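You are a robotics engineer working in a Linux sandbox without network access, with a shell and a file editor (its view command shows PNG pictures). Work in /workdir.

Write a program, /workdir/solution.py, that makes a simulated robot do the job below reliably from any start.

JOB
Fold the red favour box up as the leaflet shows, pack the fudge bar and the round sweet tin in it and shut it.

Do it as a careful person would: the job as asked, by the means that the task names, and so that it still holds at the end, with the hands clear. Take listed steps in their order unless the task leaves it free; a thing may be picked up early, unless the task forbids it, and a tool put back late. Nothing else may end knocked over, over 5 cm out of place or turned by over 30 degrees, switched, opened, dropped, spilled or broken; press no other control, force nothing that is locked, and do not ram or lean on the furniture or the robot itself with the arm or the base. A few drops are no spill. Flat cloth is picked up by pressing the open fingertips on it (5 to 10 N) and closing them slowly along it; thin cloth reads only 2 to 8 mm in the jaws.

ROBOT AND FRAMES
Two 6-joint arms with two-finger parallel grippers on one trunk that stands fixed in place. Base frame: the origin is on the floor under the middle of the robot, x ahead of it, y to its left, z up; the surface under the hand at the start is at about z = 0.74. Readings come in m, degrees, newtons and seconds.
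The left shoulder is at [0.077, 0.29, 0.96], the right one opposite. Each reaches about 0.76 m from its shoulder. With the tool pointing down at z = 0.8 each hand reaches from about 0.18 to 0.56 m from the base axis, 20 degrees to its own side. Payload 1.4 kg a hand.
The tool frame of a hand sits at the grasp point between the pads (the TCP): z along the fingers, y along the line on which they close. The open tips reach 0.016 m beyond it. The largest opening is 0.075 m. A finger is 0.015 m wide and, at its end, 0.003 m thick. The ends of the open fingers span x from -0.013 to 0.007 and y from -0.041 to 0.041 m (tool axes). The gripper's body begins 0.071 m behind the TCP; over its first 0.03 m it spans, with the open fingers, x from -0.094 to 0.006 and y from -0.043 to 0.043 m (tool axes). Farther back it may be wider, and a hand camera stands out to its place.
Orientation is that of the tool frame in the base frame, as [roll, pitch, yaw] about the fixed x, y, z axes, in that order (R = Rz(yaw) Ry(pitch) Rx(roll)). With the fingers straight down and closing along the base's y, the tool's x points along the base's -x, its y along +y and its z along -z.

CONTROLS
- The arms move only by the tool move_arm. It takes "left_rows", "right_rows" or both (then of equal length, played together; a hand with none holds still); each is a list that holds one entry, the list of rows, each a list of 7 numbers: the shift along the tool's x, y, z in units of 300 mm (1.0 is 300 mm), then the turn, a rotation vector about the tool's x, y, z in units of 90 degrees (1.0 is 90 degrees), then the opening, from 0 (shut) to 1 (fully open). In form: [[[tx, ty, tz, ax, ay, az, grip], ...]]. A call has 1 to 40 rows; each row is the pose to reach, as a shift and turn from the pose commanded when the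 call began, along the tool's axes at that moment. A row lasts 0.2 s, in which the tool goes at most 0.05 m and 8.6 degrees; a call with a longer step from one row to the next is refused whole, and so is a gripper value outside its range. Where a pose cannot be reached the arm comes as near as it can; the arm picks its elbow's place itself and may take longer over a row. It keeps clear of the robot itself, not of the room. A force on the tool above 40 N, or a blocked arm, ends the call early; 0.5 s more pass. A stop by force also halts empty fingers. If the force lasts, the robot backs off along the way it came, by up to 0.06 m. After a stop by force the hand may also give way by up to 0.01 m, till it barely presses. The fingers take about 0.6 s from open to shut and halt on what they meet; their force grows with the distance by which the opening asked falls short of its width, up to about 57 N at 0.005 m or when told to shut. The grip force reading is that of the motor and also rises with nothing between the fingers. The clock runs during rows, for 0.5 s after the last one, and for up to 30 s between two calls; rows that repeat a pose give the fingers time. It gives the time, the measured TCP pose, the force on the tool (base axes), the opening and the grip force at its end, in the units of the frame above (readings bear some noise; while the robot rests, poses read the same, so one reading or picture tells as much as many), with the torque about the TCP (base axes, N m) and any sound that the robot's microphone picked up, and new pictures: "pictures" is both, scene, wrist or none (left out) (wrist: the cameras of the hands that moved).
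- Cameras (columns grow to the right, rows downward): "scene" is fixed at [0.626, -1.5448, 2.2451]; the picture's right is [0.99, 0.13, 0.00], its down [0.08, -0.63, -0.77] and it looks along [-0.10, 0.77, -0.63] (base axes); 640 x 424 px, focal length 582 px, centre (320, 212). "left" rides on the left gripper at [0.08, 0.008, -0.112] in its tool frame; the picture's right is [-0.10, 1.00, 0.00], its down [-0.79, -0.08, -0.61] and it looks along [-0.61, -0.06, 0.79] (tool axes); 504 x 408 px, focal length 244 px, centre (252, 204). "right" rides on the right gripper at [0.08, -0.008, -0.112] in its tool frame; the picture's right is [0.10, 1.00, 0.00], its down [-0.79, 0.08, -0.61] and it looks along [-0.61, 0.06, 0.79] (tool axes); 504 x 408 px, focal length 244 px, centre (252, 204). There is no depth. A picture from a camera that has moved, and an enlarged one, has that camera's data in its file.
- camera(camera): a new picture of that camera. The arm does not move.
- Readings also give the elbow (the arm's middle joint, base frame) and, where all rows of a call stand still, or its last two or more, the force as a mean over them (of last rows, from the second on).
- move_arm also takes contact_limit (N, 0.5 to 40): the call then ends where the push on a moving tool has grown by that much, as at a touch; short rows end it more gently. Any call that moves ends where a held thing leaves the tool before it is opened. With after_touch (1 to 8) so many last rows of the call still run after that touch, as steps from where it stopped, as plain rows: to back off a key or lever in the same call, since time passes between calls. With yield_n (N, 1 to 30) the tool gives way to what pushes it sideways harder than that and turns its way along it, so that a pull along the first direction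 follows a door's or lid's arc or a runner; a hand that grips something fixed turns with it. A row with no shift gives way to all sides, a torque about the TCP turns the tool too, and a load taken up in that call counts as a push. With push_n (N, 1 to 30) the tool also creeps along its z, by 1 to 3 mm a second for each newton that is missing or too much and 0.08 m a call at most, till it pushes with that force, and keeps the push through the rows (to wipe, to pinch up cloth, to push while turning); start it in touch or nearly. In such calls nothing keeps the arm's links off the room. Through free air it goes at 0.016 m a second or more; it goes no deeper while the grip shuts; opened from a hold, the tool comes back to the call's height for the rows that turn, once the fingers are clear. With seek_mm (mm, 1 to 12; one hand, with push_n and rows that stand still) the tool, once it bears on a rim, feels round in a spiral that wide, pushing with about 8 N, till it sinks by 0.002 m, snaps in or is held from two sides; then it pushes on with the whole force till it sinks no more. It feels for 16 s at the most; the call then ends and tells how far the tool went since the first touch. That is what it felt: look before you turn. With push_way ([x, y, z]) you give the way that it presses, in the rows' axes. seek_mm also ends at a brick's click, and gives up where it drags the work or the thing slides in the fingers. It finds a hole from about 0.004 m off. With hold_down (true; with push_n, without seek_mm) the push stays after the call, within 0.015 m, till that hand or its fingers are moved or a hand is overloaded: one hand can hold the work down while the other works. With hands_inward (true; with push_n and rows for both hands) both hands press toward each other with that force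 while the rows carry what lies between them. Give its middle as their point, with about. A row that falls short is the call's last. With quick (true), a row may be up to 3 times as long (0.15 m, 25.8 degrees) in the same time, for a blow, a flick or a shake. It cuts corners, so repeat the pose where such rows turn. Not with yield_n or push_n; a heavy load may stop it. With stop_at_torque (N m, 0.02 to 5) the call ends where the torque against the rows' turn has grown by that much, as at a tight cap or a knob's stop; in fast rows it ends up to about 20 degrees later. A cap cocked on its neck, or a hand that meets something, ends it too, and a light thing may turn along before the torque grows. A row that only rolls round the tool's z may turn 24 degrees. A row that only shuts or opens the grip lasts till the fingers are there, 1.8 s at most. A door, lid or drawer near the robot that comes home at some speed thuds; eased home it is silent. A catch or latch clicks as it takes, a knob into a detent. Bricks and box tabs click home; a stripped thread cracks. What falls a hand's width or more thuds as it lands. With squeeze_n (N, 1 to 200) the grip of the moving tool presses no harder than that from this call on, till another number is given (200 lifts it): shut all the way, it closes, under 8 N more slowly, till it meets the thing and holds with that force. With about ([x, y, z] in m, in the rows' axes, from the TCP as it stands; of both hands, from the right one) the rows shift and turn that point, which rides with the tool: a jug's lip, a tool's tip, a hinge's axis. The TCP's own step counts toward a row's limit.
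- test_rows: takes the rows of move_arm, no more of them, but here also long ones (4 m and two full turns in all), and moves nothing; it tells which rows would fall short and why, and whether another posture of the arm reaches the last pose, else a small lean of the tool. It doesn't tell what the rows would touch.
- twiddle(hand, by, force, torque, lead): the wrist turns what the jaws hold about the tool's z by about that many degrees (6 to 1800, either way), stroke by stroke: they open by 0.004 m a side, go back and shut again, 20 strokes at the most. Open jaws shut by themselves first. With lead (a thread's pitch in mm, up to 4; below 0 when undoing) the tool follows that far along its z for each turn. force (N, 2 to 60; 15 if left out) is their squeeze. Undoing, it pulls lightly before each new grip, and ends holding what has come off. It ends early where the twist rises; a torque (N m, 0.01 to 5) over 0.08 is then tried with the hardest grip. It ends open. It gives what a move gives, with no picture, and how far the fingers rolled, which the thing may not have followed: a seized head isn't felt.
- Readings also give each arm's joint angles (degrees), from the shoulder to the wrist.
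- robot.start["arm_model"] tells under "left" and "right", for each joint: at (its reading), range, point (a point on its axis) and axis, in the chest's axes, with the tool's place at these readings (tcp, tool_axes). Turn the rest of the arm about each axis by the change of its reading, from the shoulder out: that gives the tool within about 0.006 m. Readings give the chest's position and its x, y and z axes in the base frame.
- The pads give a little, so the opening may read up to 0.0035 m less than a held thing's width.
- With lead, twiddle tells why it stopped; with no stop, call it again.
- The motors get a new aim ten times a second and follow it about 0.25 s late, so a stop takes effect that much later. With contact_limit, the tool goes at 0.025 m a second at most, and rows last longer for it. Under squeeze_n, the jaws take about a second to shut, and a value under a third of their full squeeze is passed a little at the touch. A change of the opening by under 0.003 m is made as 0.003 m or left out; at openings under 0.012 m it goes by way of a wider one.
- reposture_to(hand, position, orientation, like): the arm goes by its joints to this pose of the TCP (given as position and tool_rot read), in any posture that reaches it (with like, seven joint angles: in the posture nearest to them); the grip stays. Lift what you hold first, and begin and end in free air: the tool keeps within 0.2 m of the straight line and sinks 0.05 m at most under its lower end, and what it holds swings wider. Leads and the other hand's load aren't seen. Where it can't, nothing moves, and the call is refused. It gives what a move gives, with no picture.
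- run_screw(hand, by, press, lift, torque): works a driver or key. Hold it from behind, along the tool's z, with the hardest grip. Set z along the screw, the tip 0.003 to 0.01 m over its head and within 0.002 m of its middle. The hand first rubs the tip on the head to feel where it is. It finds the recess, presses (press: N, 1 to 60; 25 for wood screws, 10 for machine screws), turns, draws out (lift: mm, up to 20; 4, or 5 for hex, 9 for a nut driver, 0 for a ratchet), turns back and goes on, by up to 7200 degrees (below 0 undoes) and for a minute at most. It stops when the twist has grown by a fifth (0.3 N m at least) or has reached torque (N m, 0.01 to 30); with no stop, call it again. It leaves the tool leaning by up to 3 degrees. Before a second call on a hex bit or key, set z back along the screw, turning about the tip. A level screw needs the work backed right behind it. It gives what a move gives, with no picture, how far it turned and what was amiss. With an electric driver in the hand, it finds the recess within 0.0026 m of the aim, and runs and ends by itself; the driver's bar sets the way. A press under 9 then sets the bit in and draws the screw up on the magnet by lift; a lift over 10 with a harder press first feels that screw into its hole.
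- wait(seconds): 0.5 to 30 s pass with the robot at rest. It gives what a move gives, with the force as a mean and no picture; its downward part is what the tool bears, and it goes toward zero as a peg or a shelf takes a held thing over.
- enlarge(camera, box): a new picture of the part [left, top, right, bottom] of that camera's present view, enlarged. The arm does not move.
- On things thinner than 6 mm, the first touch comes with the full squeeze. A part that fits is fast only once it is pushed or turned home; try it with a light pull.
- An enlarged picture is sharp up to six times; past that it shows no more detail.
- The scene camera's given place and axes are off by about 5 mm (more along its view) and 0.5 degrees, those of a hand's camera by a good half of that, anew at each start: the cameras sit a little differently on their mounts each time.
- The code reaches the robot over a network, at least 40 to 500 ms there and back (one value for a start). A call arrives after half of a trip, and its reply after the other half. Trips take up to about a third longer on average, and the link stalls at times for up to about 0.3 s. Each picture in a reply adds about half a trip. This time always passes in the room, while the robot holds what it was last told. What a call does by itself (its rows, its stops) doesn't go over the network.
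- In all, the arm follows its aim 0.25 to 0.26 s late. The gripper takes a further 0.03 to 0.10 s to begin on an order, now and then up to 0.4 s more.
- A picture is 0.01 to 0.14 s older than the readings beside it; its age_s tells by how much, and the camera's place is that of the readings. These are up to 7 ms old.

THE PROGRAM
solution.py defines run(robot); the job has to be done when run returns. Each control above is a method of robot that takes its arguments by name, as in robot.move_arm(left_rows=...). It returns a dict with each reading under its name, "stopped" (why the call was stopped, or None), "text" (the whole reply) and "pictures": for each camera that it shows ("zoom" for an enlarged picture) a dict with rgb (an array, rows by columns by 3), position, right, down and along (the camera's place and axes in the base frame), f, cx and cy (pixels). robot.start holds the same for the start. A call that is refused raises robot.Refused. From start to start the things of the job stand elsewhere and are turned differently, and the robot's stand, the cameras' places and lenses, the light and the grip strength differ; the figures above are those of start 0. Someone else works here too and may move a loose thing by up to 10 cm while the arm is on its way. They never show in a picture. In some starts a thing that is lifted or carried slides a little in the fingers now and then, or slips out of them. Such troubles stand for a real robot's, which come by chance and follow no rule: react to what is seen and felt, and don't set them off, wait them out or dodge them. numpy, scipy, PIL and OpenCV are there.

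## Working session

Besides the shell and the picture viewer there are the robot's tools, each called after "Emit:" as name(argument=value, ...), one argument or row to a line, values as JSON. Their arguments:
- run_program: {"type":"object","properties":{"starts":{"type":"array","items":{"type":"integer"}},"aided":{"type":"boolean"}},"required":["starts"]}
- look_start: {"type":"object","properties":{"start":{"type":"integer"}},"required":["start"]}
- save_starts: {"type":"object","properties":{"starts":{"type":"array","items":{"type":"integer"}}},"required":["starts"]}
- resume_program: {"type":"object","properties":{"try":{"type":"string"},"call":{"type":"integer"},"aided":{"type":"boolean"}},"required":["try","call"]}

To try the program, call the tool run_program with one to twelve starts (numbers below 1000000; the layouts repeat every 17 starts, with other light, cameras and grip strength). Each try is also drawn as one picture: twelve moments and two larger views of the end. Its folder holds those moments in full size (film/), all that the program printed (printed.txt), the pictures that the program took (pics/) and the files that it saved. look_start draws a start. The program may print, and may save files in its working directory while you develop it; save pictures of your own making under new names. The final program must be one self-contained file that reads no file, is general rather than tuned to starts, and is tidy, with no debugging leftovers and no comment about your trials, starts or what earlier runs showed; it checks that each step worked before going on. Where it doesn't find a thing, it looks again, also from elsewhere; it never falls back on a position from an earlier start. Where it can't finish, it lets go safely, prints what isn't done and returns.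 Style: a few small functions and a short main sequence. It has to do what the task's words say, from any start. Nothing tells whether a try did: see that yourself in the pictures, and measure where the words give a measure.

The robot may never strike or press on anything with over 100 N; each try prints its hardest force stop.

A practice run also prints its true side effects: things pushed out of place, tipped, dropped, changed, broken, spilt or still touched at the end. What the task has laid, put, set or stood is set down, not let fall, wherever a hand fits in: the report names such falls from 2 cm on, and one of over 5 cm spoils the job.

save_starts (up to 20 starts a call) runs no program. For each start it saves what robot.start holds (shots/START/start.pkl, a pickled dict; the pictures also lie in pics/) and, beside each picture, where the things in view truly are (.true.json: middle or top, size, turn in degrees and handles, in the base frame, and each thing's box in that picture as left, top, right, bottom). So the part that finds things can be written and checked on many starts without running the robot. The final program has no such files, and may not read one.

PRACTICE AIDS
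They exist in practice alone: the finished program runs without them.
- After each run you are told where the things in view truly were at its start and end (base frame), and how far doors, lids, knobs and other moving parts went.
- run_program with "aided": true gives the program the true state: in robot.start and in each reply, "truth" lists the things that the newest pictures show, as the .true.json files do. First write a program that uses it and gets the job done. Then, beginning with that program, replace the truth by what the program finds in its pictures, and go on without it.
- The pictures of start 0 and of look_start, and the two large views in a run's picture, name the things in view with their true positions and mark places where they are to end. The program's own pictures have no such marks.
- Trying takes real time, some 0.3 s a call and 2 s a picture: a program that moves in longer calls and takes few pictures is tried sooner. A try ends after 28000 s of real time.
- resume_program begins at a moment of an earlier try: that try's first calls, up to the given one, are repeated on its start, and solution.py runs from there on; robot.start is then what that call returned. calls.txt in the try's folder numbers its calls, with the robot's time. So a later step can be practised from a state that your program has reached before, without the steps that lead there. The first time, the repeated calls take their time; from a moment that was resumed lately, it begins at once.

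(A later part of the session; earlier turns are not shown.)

View /workdir/pics/z.png

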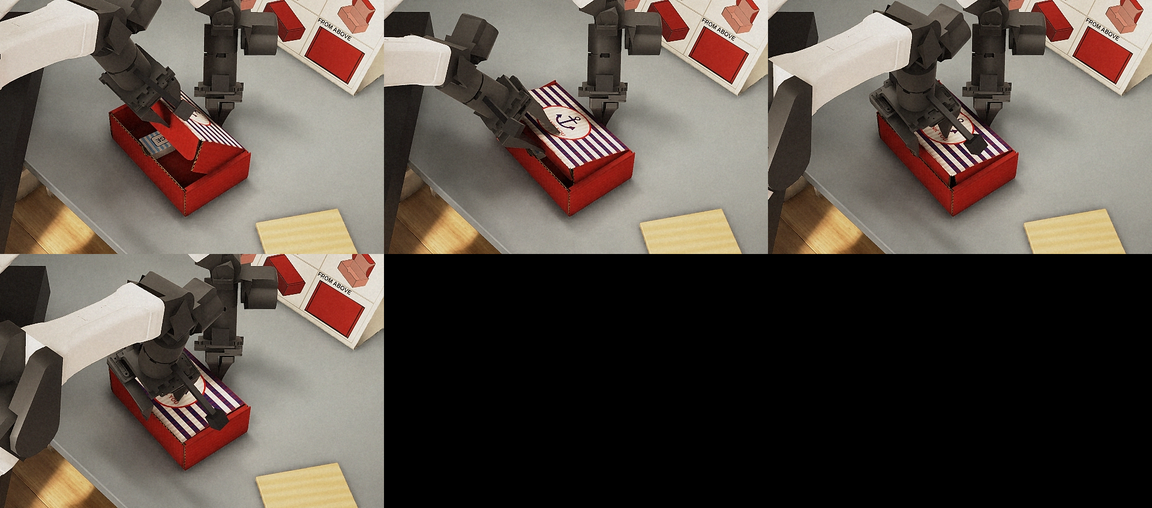

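```bash
cd /workdir
cp dev/exp.py dev/exp_old.py; cat dev/src/b_vision.py; cat dev/util.py
```

```text
# ---------------------------------------------------------------- seeing the box

Shot = namedtuple("Shot", "hand joints width rgb focal centre")
FLOOR, ANGLES, JITTER = slice(0, 6), slice(6, 22), slice(22, 28)
ERRORS = {"left": slice(28, 52), "right": slice(52, 76)}
ERROR_SPREAD = np.r_[0.01, 0.005, 0.004, 0.4, 0.7, 0.3, [0.4] * 3, [2.5] * 3,
                     0.001, 0.05, 0.1, 0.4, 0.6, 0.001, [0.003] * 3, [0.25] * 3]
JITTER_SPREAD = np.r_[[0.0006] * 3, [0.13] * 3]
FINGER_OUTLINE = np.array([(7, 19, -43.3), (6.5, 7.5, -14.9), (6.1, 2.4, 13.3), (4.7, 2.2, 16), (3.6, 0.2, 16),
                           (-11.1, -0.1, 7.8), (-45.3, 1.6, -33.1)]) / 1000


def dots_along(corners, spacing):
    """Evenly spaced points on a polyline, and its direction at each."""
    dots = [(a + (b - a) * (i + 0.5) / n, unit(b - a)) for a, b in zip(corners, corners[1:])
            for n in [max(1, round(norm(b - a) / spacing))] for i in range(n)]
    return np.array(dots).transpose(1, 0, 2)


def rim_of(name):
    """Points round a panel, the way out at each, and whether it is a cut edge rather than a crease."""
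    outline = PANELS[name].outline
    points, along = dots_along(np.r_[outline, outline[:1]], 0.008)
    out = np.cross(along, Z)
    joined = [other for other in PANELS if name == PANELS[other].parent or other == PANELS[name].parent]
    return points, out, ~np.any([covers(other, points + 0.001 * out) for other in joined], 0)


def covers(name, points):
    outline = PANELS[name].outline
    out = np.cross(np.roll(outline, -1, 0) - outline, Z)
    return (points @ out.T < (outline * out).sum(1)).all(1)


RIMS = {name: rim_of(name) for name in PANELS}
RIM_PANEL = np.concatenate([[name] * len(rim[0]) for name, rim in RIMS.items()])
RIM_CUT = np.concatenate([rim[2] for rim in RIMS.values()])


def redness(rgb):
    r, g, b = np.moveaxis(rgb.astype(np.float32), -1, 0)
    return (r - g - np.maximum(g - b, 0)) / (r + g + 20)


def project(shot, points):
    return points[..., :2] / np.maximum(points[..., 2:], 0.005) * shot.focal + shot.centre


def rays_at(shot, pixels):
    return np.concatenate([(pixels - shot.centre) / shot.focal, np.ones_like(pixels[..., :1])], -1)


def sample(image, pixels):
    """The image's values at a two-dimensional array of pixels; NaN outside it."""
    return cv2.remap(np.float32(image), np.float32(pixels), None, cv2.INTER_LINEAR, borderValue=(np.nan,) * 3)


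def depth_of_box(poses, rays):
    """How far along each ray the box lies, for panel poses in the camera's frame."""
    depth = np.full(len(rays), np.inf)
    for name, T in poses.items():
        far = T[:3, 3] @ T[:3, 2] / (rays @ T[:3, 2] + 1e-12)
        hit = (far > 0) & (far < depth) & covers(name, apply(inv(T), rays * far[:, None]))
        depth[hit] = far[hit]
    return depth


def edge_offsets(strength, steps):
    """Where each row of edge strengths peaks, and whether it has a clear peak."""
    strength = np.nan_to_num(strength).clip(0)
    peak = (strength * (1 - 0.5 * abs(steps) / abs(steps).max())).argmax(1)
    weight = strength**2 * (abs(np.arange(len(steps)) - peak[:, None]) <= 3)
    return weight @ steps / (weight.sum(1) + 1e-9), weight.max(1) > 6**2


class Tracker:
    """A Kalman filter for the box's pose, its crease angles and the errors of both arms and their cameras.

    It is fed with the edges of the box and of the fingers in the hand cameras' pictures.
    """

    def __init__(self, mounts):
        self.mounts = mounts
        self.state = np.zeros(76)
        self.state[2] = TABLE + CARD / 2
        spread = np.r_[0.02, 0.02, 0.0002, 0.05, 0.05, 4, [0.1] * 16, JITTER_SPREAD, ERROR_SPREAD, ERROR_SPREAD]
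        self.doubt = np.diag(spread**2)

    def box(self, state=None):
        x = self.state if state is None else state
        return pose(x[:3], x[5] * Z) @ pose(turn=(x[3], x[4], 0))

    def angle(self, crease):
        return self.state[ANGLES][CREASES.index(crease)]

    def links(self, hand, joints):
        return true_links(hand, joints, self.state[ERRORS[hand]])

    def tool(self, hand, joints):
        return self.links(hand, joints)[-1]

    def reset(self, index, spread, value=None):
        """Forget what was known of these entries of the state."""
        index = np.arange(len(self.state))[index]
        self.doubt[index] = self.doubt[:, index] = 0
        self.doubt[index, index] = np.square(spread)
        if value is not None:
            self.state[index] = value

    def camera(self, shot, state):
        errors, jitter = state[ERRORS[shot.hand]], state[JITTER]
        tool = true_links(shot.hand, shot.joints, errors)[-1] @ pose(jitter[:3], jitter[3:])
        return tool, self.mounts[shot.hand] @ pose(errors[18:21], errors[21:])

    def panels_seen(self, shot, state):
        tool, mount = self.camera(shot, state)
        return panel_poses(inv(tool @ mount) @ self.box(state), state[ANGLES]), mount

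    def edges(self, shot, state):
        """Points on the rims of the visible faces and of the fingers, and their directions (camera frame)."""
        poses, mount = self.panels_seen(shot, state)
        points, along = [], []
        for name, T in poses.items():
            face = -np.sign(T[:3, 3] @ T[:3, 2])
            points.append(apply(T, RIMS[name][0] + face * CARD / 2 * Z))
            along.append(face * RIMS[name][1] @ np.array([T[:3, 1], -T[:3, 0], T[:3, 2]]))
        dots, ways = dots_along(FINGER_OUTLINE, 0.005)
        for side in (1, -1):
            points.append(apply(inv(mount), (dots + shot.width / 2 * Y) * (1, side, 1)))
            along.append(side * ways * (1, side, 1) @ mount[:3, :3])
        return np.concatenate(points), np.concatenate(along), poses

    def match(self, shot, state, reach):
        """Look within `reach` pixels of each expected edge point for the real edge."""
        points, along, poses = self.edges(shot, state)
        pixels = project(shot, points)
        out = unit(project(shot, points + 0.001 * along) - pixels) @ np.array([[0, 1], [-1, 0]])
        n = len(RIM_PANEL)
        through = np.array([poses[name][:3, 2] for name in RIM_PANEL])
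        through *= np.sign((through * points[:n]).sum(1, keepdims=True)) * CARD
        cut_width = ((project(shot, points[:n] + through) - pixels[:n]) * out[:n]).sum(1)
        behind = depth_of_box(poses, rays_at(shot, pixels[:n] + (5 + cut_width.clip(0))[:, None] * out[:n]))
        hidden = np.minimum(depth_of_box(poses, rays_at(shot, pixels[:n] - out[:n])), behind) < points[:n, 2] - 0.008
        inside = (abs(pixels / shot.centre - 1) < 0.98).all(1) & (points[:, 2] > 0.04)
        due = inside & np.r_[~hidden & (np.isinf(behind) | RIM_CUT & (cut_width > 1.2)),
                             np.full(len(points) - n, shot.width > 0.07)]
        steps = np.arange(-reach - 6, reach + 6.1, 0.5)
        rgb = sample(shot.rgb, pixels[:, None] + steps[:, None] * out[:, None])
        red, level, chroma = redness(rgb), rgb[..., 0], rgb[..., 0] - rgb[..., 1]

        def at(values, shift):
            return values[:, 12 + shift:values.shape[1] - 12 + shift]

        leaves_card = (at(red, -4) > 0.2) & (at(level, 12) > 0.5 * at(level, -4))
        leaves_card[:n] &= np.where(np.isinf(behind)[:, None], at(red, 12)[:n] < 0.12, at(red, 12)[:n] > 0.2)
        leaves_finger = (at(red, -5) < 0.2) & (at(level, 4) > 1.6 * at(level, -4))
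        strength = np.r_[((at(chroma, -1) - at(chroma, 1)) * leaves_card)[:n],
                         ((at(level, 1) - at(level, -1)) * leaves_finger)[n:]]
        offset, clear = edge_offsets(strength, steps[12:-12])
        return due, due & clear, offset, out

    def slopes(self, shot, state):
        """How the edge points' pixels change with each entry of the state."""
        base = project(shot, self.edges(shot, state)[0])
        slopes = np.zeros((*base.shape, len(state)))
        for i in np.r_[:JITTER.stop, ERRORS[shot.hand]]:
            slopes[..., i] = (project(shot, self.edges(shot, state + 1e-5 * np.eye(len(state))[i])[0]) - base) / 1e-5
        return slopes

    def fit(self, shot, guess):
        """The state near `guess` that fits the picture, its covariance, and the edge points due and confirmed."""
        state, prior = guess, inv(self.doubt)
        for reach in (40, 25, 14, 8, 5, 3, 3):
            due, seen, offset, out = self.match(shot, state, reach)
            J = np.einsum("ni,nij->nj", out, self.slopes(shot, state))[seen]
            step = np.zeros(len(state))
            for _ in range(4):
                weight = 1 / ((reach / 4)**2 + 3 * (offset[seen] - J @ step)**2)
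                doubt = inv(prior + J.T * weight @ J)
                step = doubt @ (J.T @ (weight * offset[seen]) + prior @ (guess - state))
            state = state + step
        return state, doubt, due, seen & (abs(offset) < 1.5)


import numpy as np, cv2, pickle, json, glob, os
from PIL import Image
def start(s): return pickle.load(open(f'/workdir/shots/{s}/start.pkl','rb'))
def truth(s):
    o={}
    for c in ['scene','left','right']:
        for x in json.load(open(f'/workdir/shots/{s}/pics/000_{c}.true.json'))['things']: o[x['name']]=x
    return o
def loadpic(p):
    d=json.load(open(p.replace('.png','.json')))
    d={k:(np.array(v) if isinstance(v,list) else v) for k,v in d.items()}
    d['rgb']=np.array(Image.open(p).convert('RGB')); return d
def proj(p,X):
    d=np.asarray(X,float)-p['position']; z=d@p['along']
    return np.stack([p['cx']+p['f']*(d@p['right'])/z,p['cy']+p['f']*(d@p['down'])/z],-1)
def montage(ims,cols,path,scale=1):
    ims=[Image.open(i) if isinstance(i,str) else (Image.fromarray(i) if isinstance(i,np.ndarray) else i) for i in ims]
    w=max(i.width for i in ims);h=max(i.height for i in ims)
    W=Image.new('RGB',(w*cols,h*((len(ims)+cols-1)//cols)))
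    for k,i in enumerate(ims): W.paste(i,(w*(k%cols),h*(k//cols)))
    if scale!=1: W=W.resize((int(W.width*scale),int(W.height*scale)),Image.LANCZOS)
    W.save(path)
```

View /workdir/pics/lay.png

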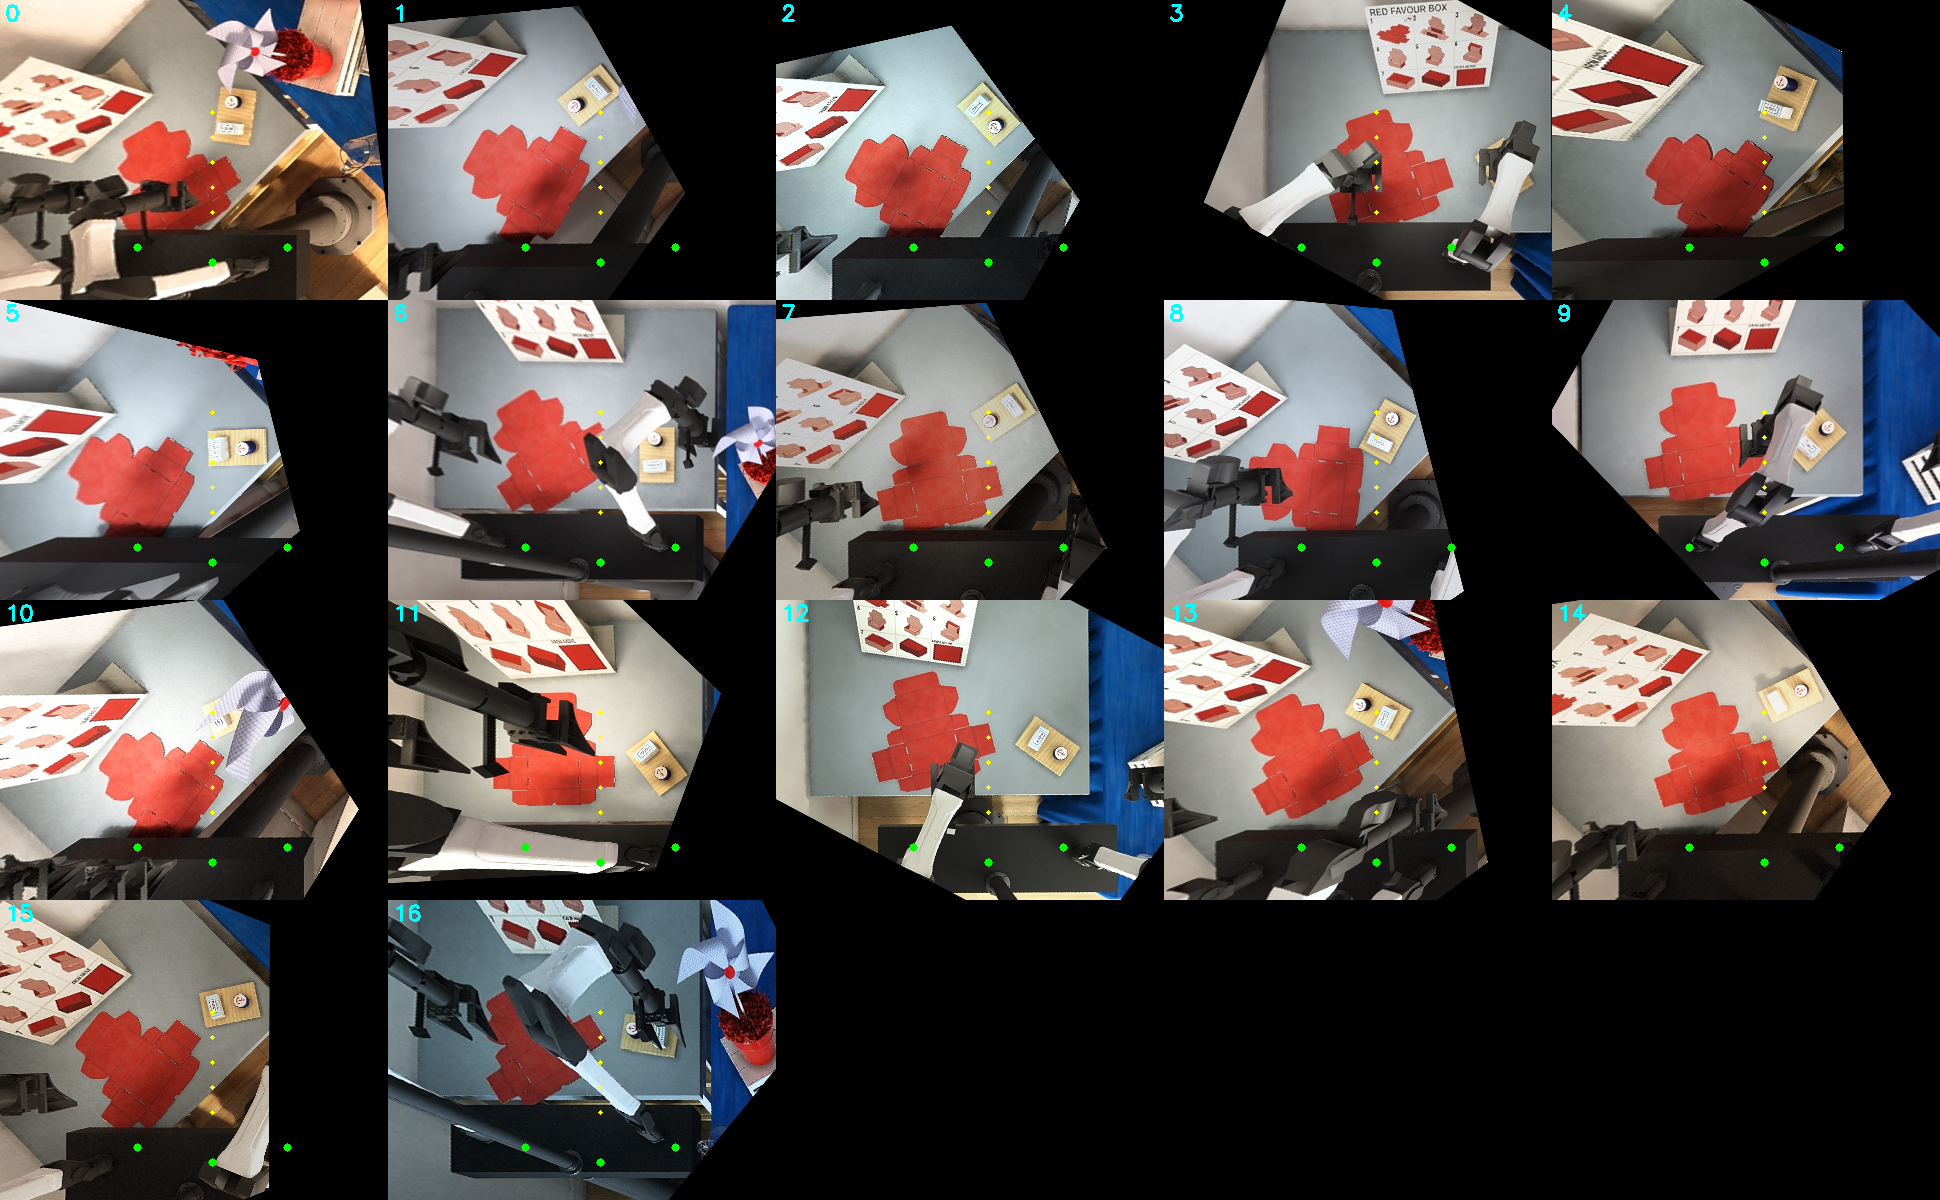

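```bash
cd /workdir/dev; cat > /tmp/m1.py <<'EOF'
from base import *
for s in range(17):
    d=util.start(s);print(s,d['left_position'],d['right_position'],np.round(d['pictures']['scene']['position'],1),util.truth(s)['red favour box']['centre'][2],[k for k in util.truth(s) if 'favour' not in k and k not in('fudge bar','round sweet tin')])
f=sorted(glob.glob('/workdir/runs/0[2-5]*_start15/shot*.pkl'));print(len(f))
pick=[x for x in f if x.split('/')[-2][:3] in('029','034','038','039','042','045','050')]
pick=pick[::len(pick)//12][:12]
util.montage([cv2.imdecode(pickle.load(open(x,'rb'))['shot'][3],1) for x in pick],4,'/workdir/pics/z.png',.9)
EOF
PYTHONPATH=. python3 /tmp/m1.py
```

```text
Traceback (most recent call last):
  File "/tmp/m1.py", line 1, in <module>
    from base import *
  File "/workdir/dev/base.py", line 2, in <module>
    import glob,util,pickle,sys
  File "/workdir/dev/util.py", line 1, in <module>
    import numpy as np, cv2, pickle, json, glob, os
ModuleNotFoundError: No module named 'cv2'
```

View /workdir/pics/z.png

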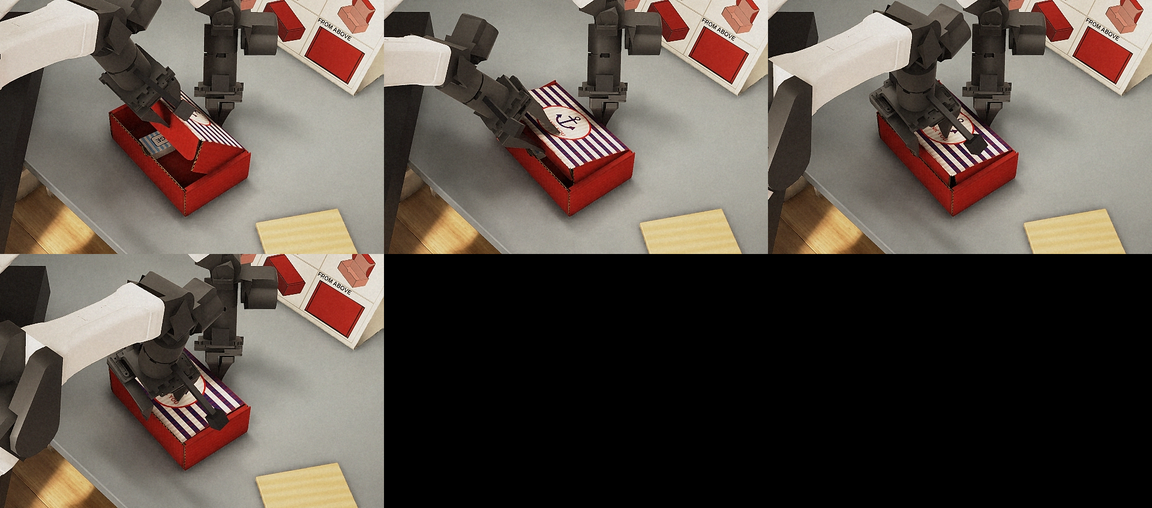

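```bash
cd /workdir/dev; python3 - < /tmp/m1.py
```

```text
0 [0.3069, 0.1372, 0.9869] [0.3081, -0.128, 0.9526] [ 0.6 -1.5  2.2] 0.741 []
1 [0.3108, 0.2441, 0.9524] [0.2995, -0.3933, 0.9509] [ 0.9 -0.5  1.4] 0.741 []
2 [0.3233, 0.3359, 0.9526] [0.3023, -0.3826, 0.948] [ 0.9 -0.5  1.4] 0.741 []
3 [0.2743, -0.0078, 0.9527] [0.2915, -0.4312, 0.9527] [ 0.2 -0.2  1.8] 0.741 ['sweets parts board']
4 [0.2896, 0.1655, 0.9861] [0.2747, -0.4378, 1.0121] [ 0.5 -0.9  1.1] 0.741 []
5 [0.3086, 0.2464, 1.0143] [0.298, -0.3971, 0.9886] [ 0.6 -0.8  1.2] 0.741 ['water jug']
6 [0.2851, 0.1747, 1.0215] [0.34, -0.5088, 0.9527] [-0.2 -1.   2.2] 0.741 ['shredded paper tuft', 'left small pail handle', 'floral foam block', 'small tin pail']
7 [0.3344, 0.2855, 0.9523] [0.2925, -0.413, 0.9513] [ 0.7 -0.5  1.6] 0.741 []
8 [0.3403, 0.2031, 0.9789] [0.2906, -0.4094, 0.9524] [ 0.5 -0.4  1.7] 0.741 ['water jug']
9 [0.2842, 0.1755, 1.0232] [0.2788, -0.4333, 0.9863] [-0.1  0.6  2. ] 0.741 ['shredded paper tuft', 'left small pail handle', 'small tin pail']
10 [0.3029, 0.1404, 0.9789] [0.3131, -0.1168, 0.994] [ 1.  -0.8  1.5] 0.741 []
11 [0.3084, 0.1306, 0.9801] [0.363, -0.1572, 0.9529] [ 0.2 -0.7  1.4] 0.741 ['sweets parts board']
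12 [0.2867, 0.1717, 1.0047] [0.2743, -0.4412, 0.9531] [0.3 0.2 1.9] 0.741 ['shredded paper tuft', 'left small pail handle', 'small tin pail', 'water jug', 'sweets parts board']
13 [0.3108, 0.2457, 0.9909] [0.3006, -0.391, 0.9495] [ 0.7 -1.   1.6] 0.741 []
14 [0.3279, 0.2219, 0.9792] [0.2783, -0.4305, 0.9928] [ 0.9 -0.5  1.6] 0.741 []
15 [0.2909, 0.2672, 1.0089] [0.3763, -0.4474, 0.9494] [ 0.4 -0.6  1.6] 0.741 ['water jug']
16 [0.2968, 0.1573, 0.9952] [0.276, -0.4417, 0.9918] [-0.5 -1.   1.9] 0.741 ['shredded paper tuft', 'left small pail handle', 'small tin pail']
222
```

View /workdir/pics/z.png

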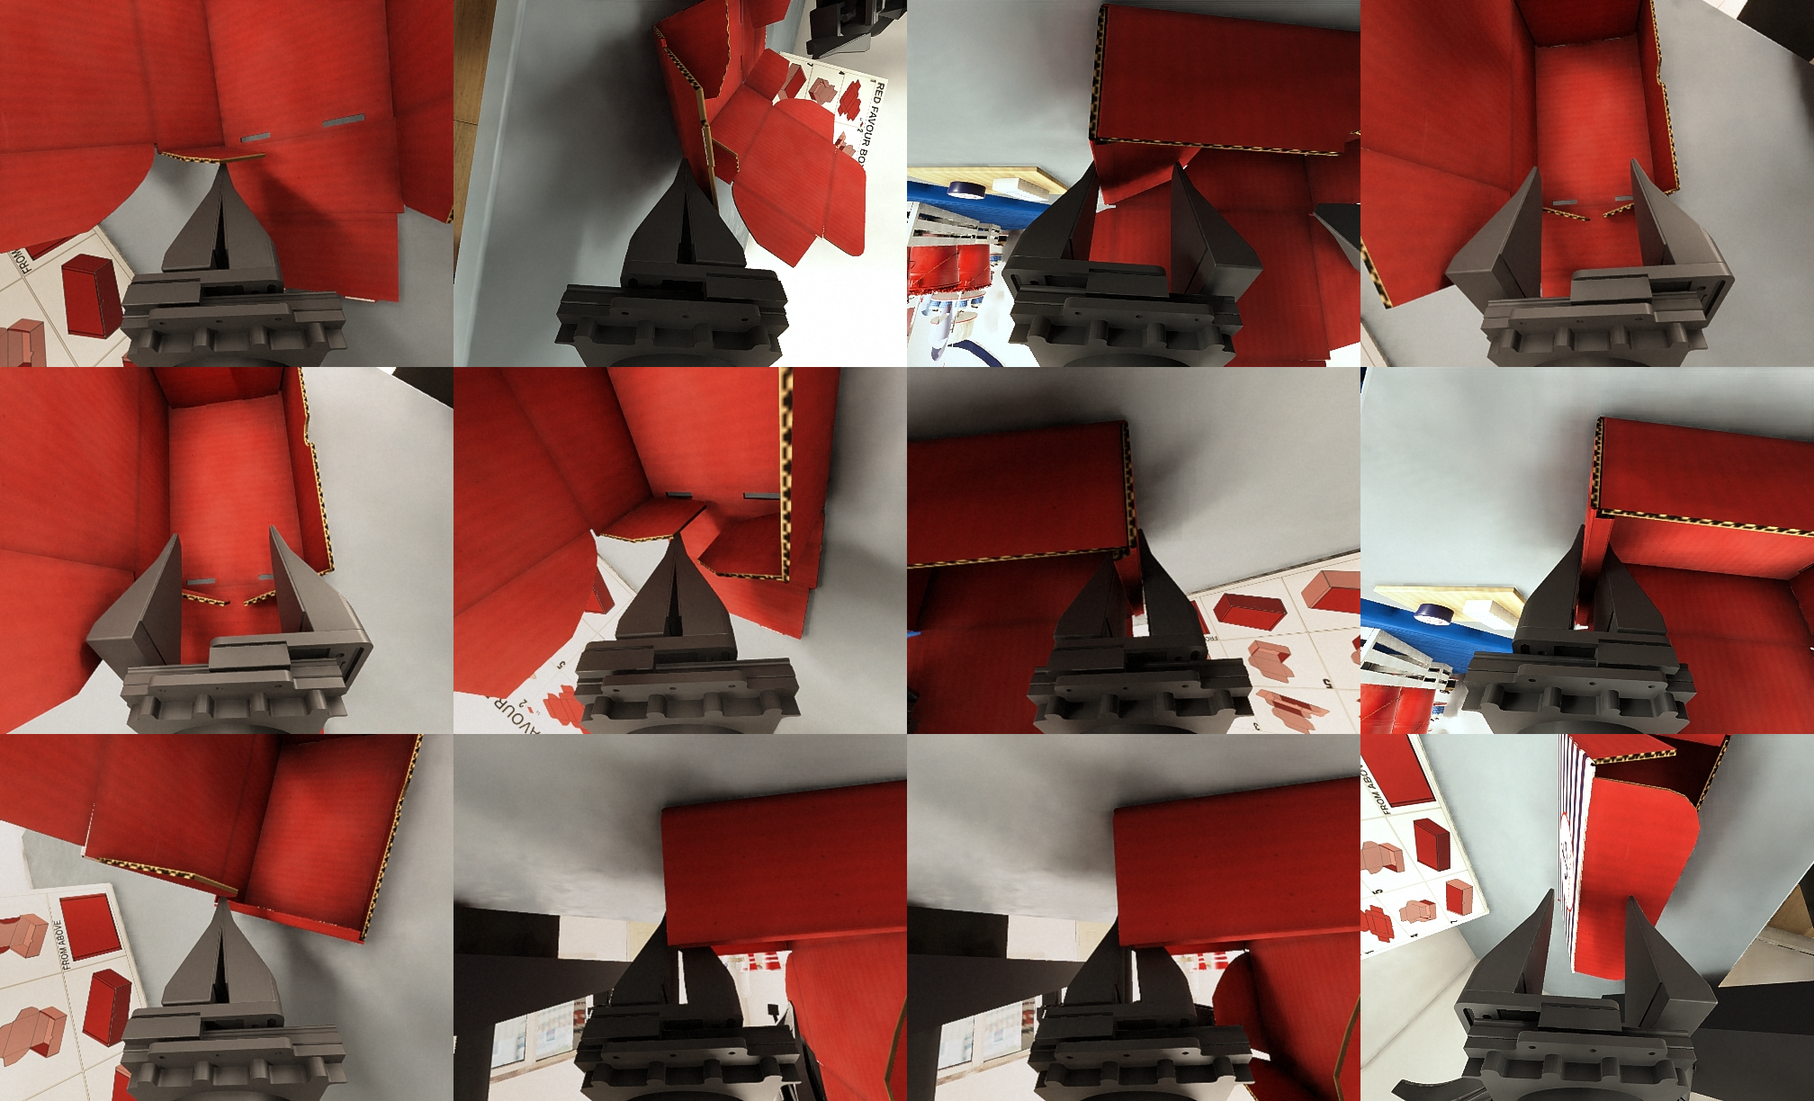

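```bash
cd /workdir/dev; mkdir -p old; cp -r src harness.py go.py sim.py old/; mv e[0-9]*.py f[0-9].py t[12].py lib[01].py cal*.p* colfit*.py dry.py fing.py fr.py kin.py exp_old.py old/; python3 - <<'EOF'
s=open('src/a_geom.py').read()
s=s.replace('''    """The pose with this place and this rotation vector."""
    T = np.eye(4)
    T[:3, :3] = cv2.Rodrigues(np.radians(turn))[0]
    T[:3, 3] = place
    return T
''','''    """The pose, or array of poses, with this place and this rotation vector."""
    T = np.zeros((*np.broadcast(place, turn).shape[:-1], 4, 4)) + np.eye(4)
    if np.any(turn):
        T[..., :3, :3] = Rotation.from_rotvec(np.radians(turn)).as_matrix()
    T[..., :3, 3] = place
    return T
''')
s=s.replace('''    return np.asarray(points) @ np.swapaxes(T[..., :3, :3], -1, -2) + T[..., :3, 3]
''','''    """Carry a point, or an array of points, by a pose or by each of an array of poses."""
    shift = T[..., :3, 3] if np.ndim(points) == 1 else T[..., None, :3, 3]
    return np.asarray(points) @ np.swapaxes(T[..., :3, :3], -1, -2) + shift
''')
s=s.replace('''    links = link_poses(hand, joints + errors[6:12] + errors[12:18] * load)
    return pose(FOOT[hand] + errors[:3], errors[3:6]) @ pose(-FOOT[hand]) @ links
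''','''    links = link_poses(hand, joints + errors[..., 6:12] + errors[..., 12:18] * load)
    return pose(FOOT[hand] + errors[..., :3], errors[..., 3:6])[..., None, :, :] @ pose(-FOOT[hand]) @ links
''')
s=s.replace('''        poses[name] = poses[parent] @ pose(hinge[:3, 3], angle * hinge[:3, 0]) @ pose(-hinge[:3, 3])''','''        poses[name] = poses[parent] @ hinge @ spin(X, angle) @ inv(hinge)''')
s=s.replace("X, Y, Z = np.eye(3)\n","X, Y, Z = np.eye(3)\nRANDOM = np.random.default_rng(0)\n")
m=open('src/c_motion.py').read()
hull=m[m.index('def hull_balls'):m.index('def distance_to_panel')]
s=s.replace("# ---------------------------------------------------------------- the box's geometry",hull+"# ---------------------------------------------------------------- the box's geometry")
open('src/a_geom.py','w').write(s)
open('src/c_motion.py','w').write(m.replace(hull,'').replace("RANDOM = np.random.default_rng(0)\n",""))
EOF
cat > src/b_vision.py <<'EOF'
# ---------------------------------------------------------------- seeing the box

FLOOR, ANGLES = slice(0, 6), slice(6, 22)
ERRORS = {"left": slice(22, 40), "right": slice(40, 58)}
JITTER = {"left": slice(58, 64), "right": slice(64, 70)}
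MOUNT = {"left": slice(70, 76), "right": slice(76, 82), "scene": slice(82, 88)}
ERROR_SPREAD = np.r_[0.01, 0.005, 0.004, 0.4, 0.7, 0.3, [0.4] * 3, [2.5] * 3, 0.001, 0.05, 0.1, 0.4, 0.6, 0.001]
JITTER_SPREAD = np.repeat([0.0006, 0.13], 3)
MOUNT_SPREAD = np.repeat([0.003, 0.25], 3)
FINGER_OUTLINE = np.array([(7, 19, -43.3), (6.5, 7.5, -14.9), (6.1, 2.4, 13.3), (4.7, 2.2, 16), (3.6, 0.2, 16),
                           (-11.1, -0.1, 7.8), (-45.3, 1.6, -33.1)]) / 1000
BEAM_BALLS = np.linspace((0.09, -0.45, 0.88), (0.09, 0.45, 0.88), 25)


def dots_along(corners, spacing):
    """Evenly spaced points on a polyline, and its direction at each."""
    dots = [(a + (b - a) * (i + 0.5) / n, unit(b - a)) for a, b in zip(corners, corners[1:])
            for n in [max(1, round(norm(b - a) / spacing))] for i in range(n)]
    return np.array(dots).transpose(1, 0, 2)


def beside(name, points):
    """How far these points of the flat blank lie outside a panel's outline."""
    outline = PANELS[name].outline
    out = unit((np.roll(outline, -1, 0) - outline) @ spin(Z, 90)[:3, :3])
    return (out @ np.swapaxes(points, -1, -2) - (outline * out).sum(1)[:, None]).max(-2)


def rim_of(name):
    """Points round a panel, the rim's direction at each, and whether it is a cut edge rather than a crease."""
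    outline = PANELS[name].outline
    points, along = dots_along(np.r_[outline, outline[:1]], 0.008)
    joined = [other for other in PANELS if name == PANELS[other].parent or other == PANELS[name].parent]
    return points, along, np.all([beside(other, points + 0.001 * np.cross(along, Z)) > 0 for other in joined], 0)


RIMS = {name: rim_of(name) for name in PANELS}
RIM_PANEL = np.concatenate([[name] * len(rim[0]) for name, rim in RIMS.items()])
RIM_CUT = np.concatenate([rim[2] for rim in RIMS.values()])
FINGER_RIM = dots_along(FINGER_OUTLINE, 0.005)


def redness(rgb):
    r, g, b = np.moveaxis(rgb.astype(np.float32), -1, 0)
    return (r - g - np.maximum(g - b, 0)) / (r + g + 20)


def sample(image, pixels):
    """The image's values at a two-dimensional array of pixels; NaN outside it."""
    return cv2.remap(np.float32(image), np.float32(pixels), None, cv2.INTER_LINEAR, borderValue=(np.nan,) * 3)


def box_rims(poses):
    """For panel poses in a camera's frame: points round the faces it sees, their directions and the faces' normals."""
    rims = []
    for name, T in poses.items():
        points, along, _ = RIMS[name]
        face = -np.sign((T[..., :3, 3] * T[..., :3, 2]).sum(-1))[..., None, None]
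        normal = face * T[..., None, :3, 2] + 0 * points
        rims.append((apply(T, points) + normal * CARD / 2, face * (apply(T, along) - T[..., None, :3, 3]), normal))
    return [np.concatenate(part, -2) for part in zip(*rims)]


def cast_on_box(poses, rays):
    """How far along each ray the box lies, and whether it is red there: the lid's outside is not."""
    depth, red = np.full(rays.shape[:-1], np.inf), np.zeros(rays.shape[:-1], bool)
    for name, T in poses.items():
        eye, way = inv(T)[..., None, :3, 3], rays @ T[..., :3, :3]
        far = -eye[..., 2] / (way[..., 2] + 1e-12)
        hit = (far > 0) & (far < depth) & (beside(name, eye + way * far[..., None]) < 0)
        depth, red = np.where(hit, far, depth), np.where(hit, (name != "lid") | (eye[..., 2] > 0), red)
    return depth, red


def edge_offsets(strength, steps):
    """Where each row of edge strengths peaks, and whether it has a clear peak."""
    strength = np.nan_to_num(strength).clip(0)
    peak = (strength * (1 - 0.5 * abs(steps) / abs(steps).max())).argmax(1)
    weight = strength**2 * (abs(np.arange(len(steps)) - peak[:, None]) <= 3)
    return weight @ steps / (weight.sum(1) + 1e-9), weight.max(1) > 6**2


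class View:
    """A picture, with the motor angles and jaw widths of both arms when it was taken."""

    def __init__(self, camera, picture, arms):
        self.camera, self.arms = camera, arms
        self.rgb, self.focal = picture["rgb"], picture["f"]
        self.centre = np.array([picture["cx"], picture["cy"]]) - 0.5
        self.red = redness(cv2.GaussianBlur(self.rgb, (0, 0), 0.7)) > 0.2
        soft = cv2.GaussianBlur(np.float32(self.red), (0, 0), 1.5)
        outward = bearing(*np.gradient(-soft))
        border = self.red & ~ndimage.binary_erosion(self.red, border_value=1) & (soft > 0.4)
        self.to_border = np.array([cv2.distanceTransform(np.uint8(~border | (cos(outward - way) < cos(25))), cv2.DIST_L2, 3)
                                   for way in range(0, 360, 20)])
        self.cover = np.full(self.red.shape, np.inf, np.float32)

    def project(self, points):
        return points[..., :2] / np.maximum(points[..., 2:], 0.005) * self.focal + self.centre

    def rays(self, pixels):
        return np.concatenate([(pixels - self.centre) / self.focal, np.ones_like(pixels[..., :1])], -1)

    def index(self, pixels):
        return tuple((pixels[..., 1 - i] + 0.5).clip(0, self.red.shape[i] - 1).astype(int) for i in (0, 1))

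    def shows(self, points):
        """Whether these points (camera frame) are in the picture and not behind the robot."""
        return (points[..., 2] > 0.04) & (points[..., 2] < self.cover[self.index(self.project(points))])

    def draw_robot(self, balls, radii):
        self.cover[:] = np.inf
        for i in np.argsort(-balls[:, 2]):
            if balls[i, 2] > radii[i] + 0.01:
                size = self.focal * radii[i] * norm(balls[i]) / balls[i, 2]**2
                cv2.circle(self.cover, self.project(balls[i]).astype(int).tolist(), int(min(size, 150)), balls[i, 2], -1)
        cv2.rectangle(self.cover, (0, 0), self.red.shape[::-1], 0, 8)

    def edges(self, points, along):
        """The pixels of these rim points and the way out of the rim at each."""
        pixels = self.project(points)
        return pixels, unit(self.project(points + 0.001 * along) - pixels) @ np.array([[0, 1], [-1, 0]])

    def due(self, poses):
        """The rim points that have to show as a border of red, and those of them that have red again beyond."""
        points, along, normal = box_rims(poses)
        pixels, out = self.edges(points, along)
        cut = ((self.project(points - normal * CARD) - pixels) * out).sum(-1)
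        beyond, red_beyond = cast_on_box(poses, self.rays(pixels + (5 + cut.clip(0))[..., None] * out))
        within, red_within = cast_on_box(poses, self.rays(pixels + (cut - 2)[..., None] * out))
        plain = (np.minimum(within, beyond) > points[..., 2] - 0.008) & red_within & self.shows(points)
        return plain & (~red_beyond | RIM_CUT & (cut > 1.2)), red_beyond

    def support(self, points, along, tolerance):
        """How well the picture bears out each rim point, from 1 down to -1."""
        pixels, out = self.edges(points, along)
        reach = np.maximum(self.focal * tolerance / points[..., 2].clip(0.04), 2)
        way = np.round(bearing(out[..., 1], out[..., 0]) / 20).astype(int) % 18
        miss = self.to_border[(way, *self.index(pixels))].clip(max=1e4) / reach
        filled = self.red[self.index(pixels - reach[..., None] * out)]
        return self.shows(points) * ((1 - miss**2).clip(-0.5) - 0.5 * ~filled)

    def match(self, pixels, out, red_beyond, reach):
        """Look within `reach` pixels of each rim point of the box, and then of the fingers, for the real edge."""
        steps, n = np.arange(-reach - 6, reach + 6.1, 0.5), len(red_beyond)
        rgb = sample(self.rgb, pixels[:, None] + steps[:, None] * out[:, None])
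        red, level, chroma = redness(rgb), rgb[..., 0], rgb[..., 0] - rgb[..., 1]

        def at(values, shift):
            return values[:, 12 + shift:values.shape[1] - 12 + shift]

        leaves_card = (at(red, -4) > 0.2) & (at(level, 12) > 0.3 * at(level, -4))
        leaves_card[:n] &= red_beyond[:, None] | (at(red, 12)[:n] < 0.12)
        leaves_finger = (at(red, -5) < 0.2) & (at(level, 4) > 1.6 * at(level, -4))
        strength = np.r_[((at(chroma, -1) - at(chroma, 1)) * leaves_card)[:n],
                         ((at(level, 1) - at(level, -1)) * leaves_finger)[n:]]
        return edge_offsets(strength, steps[12:-12])


def floor_pose(state):
    return pose(state[..., :3]) @ spin(Z, state[..., 5]) @ spin(Y, state[..., 4]) @ spin(X, state[..., 3])


class Tracker:
    """A Kalman filter for the box's pose, its crease angles and the errors of the arms and the cameras.

    It is fed with the edges of the box and of the fingers in the pictures.
    """

    def __init__(self, mounts):
        self.mounts, self.state = mounts, np.zeros(88)
        self.doubt = np.diag(np.r_[[1] * 22, ERROR_SPREAD, ERROR_SPREAD, JITTER_SPREAD, JITTER_SPREAD,
                                   MOUNT_SPREAD, MOUNT_SPREAD, 2.5 * MOUNT_SPREAD]**2)

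    def links(self, hand, joints):
        return true_links(hand, joints, self.state[ERRORS[hand]])

    def reset(self, index, spread, value=None):
        """Forget what was known of these entries of the state."""
        index = np.arange(len(self.state))[index]
        self.doubt[index] = self.doubt[:, index] = 0
        self.doubt[index, index] = np.square(spread)
        if value is not None:
            self.state[index] = value

    def mount(self, view, state):
        return self.mounts[view.camera] @ pose(*np.split(state[..., MOUNT[view.camera]], 2, -1))

    def camera(self, view, state):
        if view.camera == "scene":
            return self.mount(view, state)
        tool = true_links(view.camera, view.arms[view.camera][0], state[..., ERRORS[view.camera]])[..., -1, :, :]
        return tool @ pose(*np.split(state[..., JITTER[view.camera]], 2, -1)) @ self.mount(view, state)

    def hide_robot(self, view):
        balls = [hull(self.links(hand, joints), width) for hand, (joints, width) in view.arms.items()]
        radii = [BALL_RADIUS + (0.003 if hand == view.camera else 0.01) for hand in view.arms]
        view.draw_robot(apply(inv(self.camera(view, self.state)), np.vstack([*balls, BEAM_BALLS])),
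                        np.hstack([*radii, np.full(len(BEAM_BALLS), 0.065)]))

    def panels_seen(self, view, state):
        return panel_poses(inv(self.camera(view, state)) @ floor_pose(state), state[..., ANGLES].T)

    def edges(self, view, state):
        """The pixels of the rims of the box and of the fingers, and the way out at each."""
        rims, T = [box_rims(self.panels_seen(view, state))[:2]], inv(self.mount(view, state))
        if view.camera != "scene" and view.arms[view.camera][1] > 0.07:
            for side in (1, -1):
                rims.append((apply(T, (FINGER_RIM[0] + view.arms[view.camera][1] / 2 * Y) * (1, side, 1)),
                             apply(T, side * FINGER_RIM[1] * (1, side, 1)) - T[..., None, :3, 3]))
        return view.edges(*(np.concatenate(part, -2) for part in zip(*rims)))

    def search(self, views, state, far, turn):
        """The state with the box slid, by up to `far` and `turn`, to where it fits the pictures best."""
        rims = []
        for view in views:
            poses = self.panels_seen(view, state)
            points, along = (part[view.due(poses)[0]][::2] for part in box_rims(poses)[:2])
            rims.append((view, inv(self.camera(view, state)), apply(inv(poses["floor"]), points), along @ poses["floor"][:3, :3]))

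        def scores(states, tolerance):
            return sum(view.support(apply(T, points), apply(T, along) - T[:, None, :3, 3], tolerance).sum(1)
                       for view, eye, points, along in rims for T in [eye @ floor_pose(states)])

        best, spread = state[None], np.array([far, far, turn])
        for tolerance in [t for t in (0.03, 0.015, 0.008) if t < far] + [0.004]:
            count = int(np.clip(3 * np.prod(2 * spread / tolerance) / 300, 400, 40000))
            states = best[np.arange(count) % len(best)]
            states[len(best):, [0, 1, 5]] += RANDOM.uniform(-spread, spread, (count - len(best), 3))
            ranks = np.argsort(-np.concatenate([scores(part, tolerance) for part in np.array_split(states, count // 400)]), kind="stable")
            best, spread = states[ranks[:8]], tolerance * np.array([0.8, 0.8, 250])
        return best[0]

    def scan(self, views, state, crease):
        """The state with this crease at the angle that fits the pictures best."""
        index = ANGLES.start + CREASES.index(crease)
        change = np.r_[0, np.arange(0, 125, 3) - state[index]]
        states = state + np.outer(change, np.eye(len(state))[index])
        score = -np.minimum((change / 8)**2, 5)
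        for view in views:
            poses = self.panels_seen(view, states)
            score += (view.support(*box_rims(poses)[:2], 0.004) * view.due(poses)[0]).sum(1)
        return states[score.argmax()]

    def measure(self, view, state, reach):
        """The edges' offsets from where they are due, their slopes by the state, and the rim points due and found."""
        due, red_beyond = view.due(self.panels_seen(view, state))
        pixels, out = self.edges(view, state + 1e-5 * np.eye(len(state) + 1, len(state), -1))
        offset, seen = view.match(pixels[0], out[0], red_beyond, reach)
        seen[:len(due)] &= due
        slopes = ((pixels[1:, seen] - pixels[0, seen]) * out[0, seen]).sum(2).T / 1e-5
        return offset[seen], slopes, due[None], (seen & (abs(offset) < 2))[None, :len(due)]

    def fit(self, views, guess, reaches):
        """The state near `guess` that fits the pictures, its covariance, and the rim points due and found in each."""
        state, prior = guess, inv(self.doubt)
        for reach in reaches:
            offset, J, due, found = map(np.concatenate, zip(*(self.measure(view, state, reach) for view in views)))
            step = np.zeros(len(state))
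            for _ in range(4):
                weight = 1 / (1 + (reach / 4)**2 + 3 * (offset - J @ step)**2)
                doubt = inv(prior + J.T * weight @ J)
                step = doubt @ (J.T @ (weight * offset) + prior @ (guess - state))
            state = state + step
        return state, doubt, due, found


EOF
cat > v1.py <<'EOF'
from base import *
import time
def arms_of(d):
    return {h:(joints_for(h,pose(d[h+'_position'],Rotation.from_euler('xyz',d[h+'_tool_rot'],degrees=True).as_rotvec(degrees=True))),d[h+'_gripper_width']) for h in FOOT}
def overlay(t,v,x,due,ok):
    im=v.rgb.copy();im[np.isfinite(v.cover)]//=2
    for q,o in zip(t.edges(v,x)[0][:len(due)][due],ok[due]): cv2.circle(im,tuple(q.round().astype(int).tolist()),2,(0,255,0) if o else (0,0,255),-1)
    return im
if __name__=='__main__':
  ims=[]
  for s in range(17):
    d=util.start(s);A=arms_of(d);t0=time.time()
    t=Tracker({c:(inv(link_poses(c,A[c][0])[-1]) if c in A else np.eye(4))@camera_of(p) for c,p in d['pictures'].items()})
    V=[View(c,d['pictures'][c],A) for c in('left','right','scene')]
    for v in V: t.hide_robot(v)
    t.reset(FLOOR,(.02,.02,.0003,.1,.1,5),(.35,0,TABLE+CARD/2,0,0,0));t.reset(ANGLES,.3)
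    g=t.search(V,t.state,.35,180);t1=time.time();x,P,due,ok=t.fit(V,g,(30,20,12,6,3,3));L=LAY[s]
    print(s,(g[[0,1,5]]-L)*(1000,1000,1),(x[[0,1,5]]-L)*(1000,1000,1),ok.sum(1),due.sum(1),round(t1-t0,1),round(time.time()-t1,1))
    if s in(0,11,16): ims+=[overlay(t,v,x,a,b) for v,a,b in zip(V,due,ok)]
  util.montage(ims,3,'/workdir/pics/z.png',.7)
EOF
python3 v1.py
```

```text
0 [-4.1 -0.2 -1.1] [6.2 1.2 0.1] [151 104 130] [152 111 140] 1.6 0.3
1 [-13.1   5.5  -0.6] [-4.5 -1.4 -0.2] [142  30 208] [146  30 229] 1.8 0.3
2 [ 1.   1.9 -1.3] [-1.   1.8 -0.7] [122   0 189] [123   0 225] 1.7 0.3
3 [-3.1 23.  -2.1] [ 2.4  1.6 -0.3] [151 116 148] [155 119 153] 1.5 0.3
4 [1.6 4.8 0.4] [-2.   0.6 -0.2] [144  34  88] [148  34 114] 1.7 0.3
5 [ 2.9  9.4 -0.2] [ 6.8  5.7 -0.3] [134   0  95] [136   0 120] 1.5 0.3
6 [-6.5  1.6  2.5] [2.9 3.  0.3] [180   0 179] [189   0 191] 1.3 0.3
7 [ 0.6 -3.6  0.3] [-0.5 -1.6  0.2] [120   0 205] [120   5 234] 1.6 0.3
8 [-11.5   4.8   1.3] [-0.5 -0.7  0.6] [120   0 158] [124   0 176] 1.7 0.3
9 [ 0.7 -2.9  1. ] [ 0.9 -4.5 -0.2] [186  70 169] [198  73 176] 1.5 0.3
10 [ 2.6 -2.5 -0.3] [0.4 0.4 0.1] [140 102 153] [141 103 180] 1.9 0.3
11 [-0.6 -9.2  2.2] [-5.2 -0.1  0.2] [187  86 136] [196  92 141] 1.6 0.3
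12 [-1.5 14.5 -2.9] [ 3.8 -3.   0.1] [173  73 197] [183  75 199] 1.6 0.3
13 [ 4.5 -1.3 -0.2] [ 2.8 -2.2  0.2] [159  26 182] [167  26 186] 1.4 0.3
14 [1.9 4.1 0.3] [ 6.   2.  -0.1] [160  90 225] [163  95 239] 1.7 0.3
15 [-1.4 -4.4 -0.6] [ 4.7 -6.7 -0.1] [157   0 215] [163   0 236] 1.4 0.3
16 [-11.1  -2.4   0.8] [ 1.9  0.8 -1.3] [170  73  79] [183  76  87] 1.3 0.3
```

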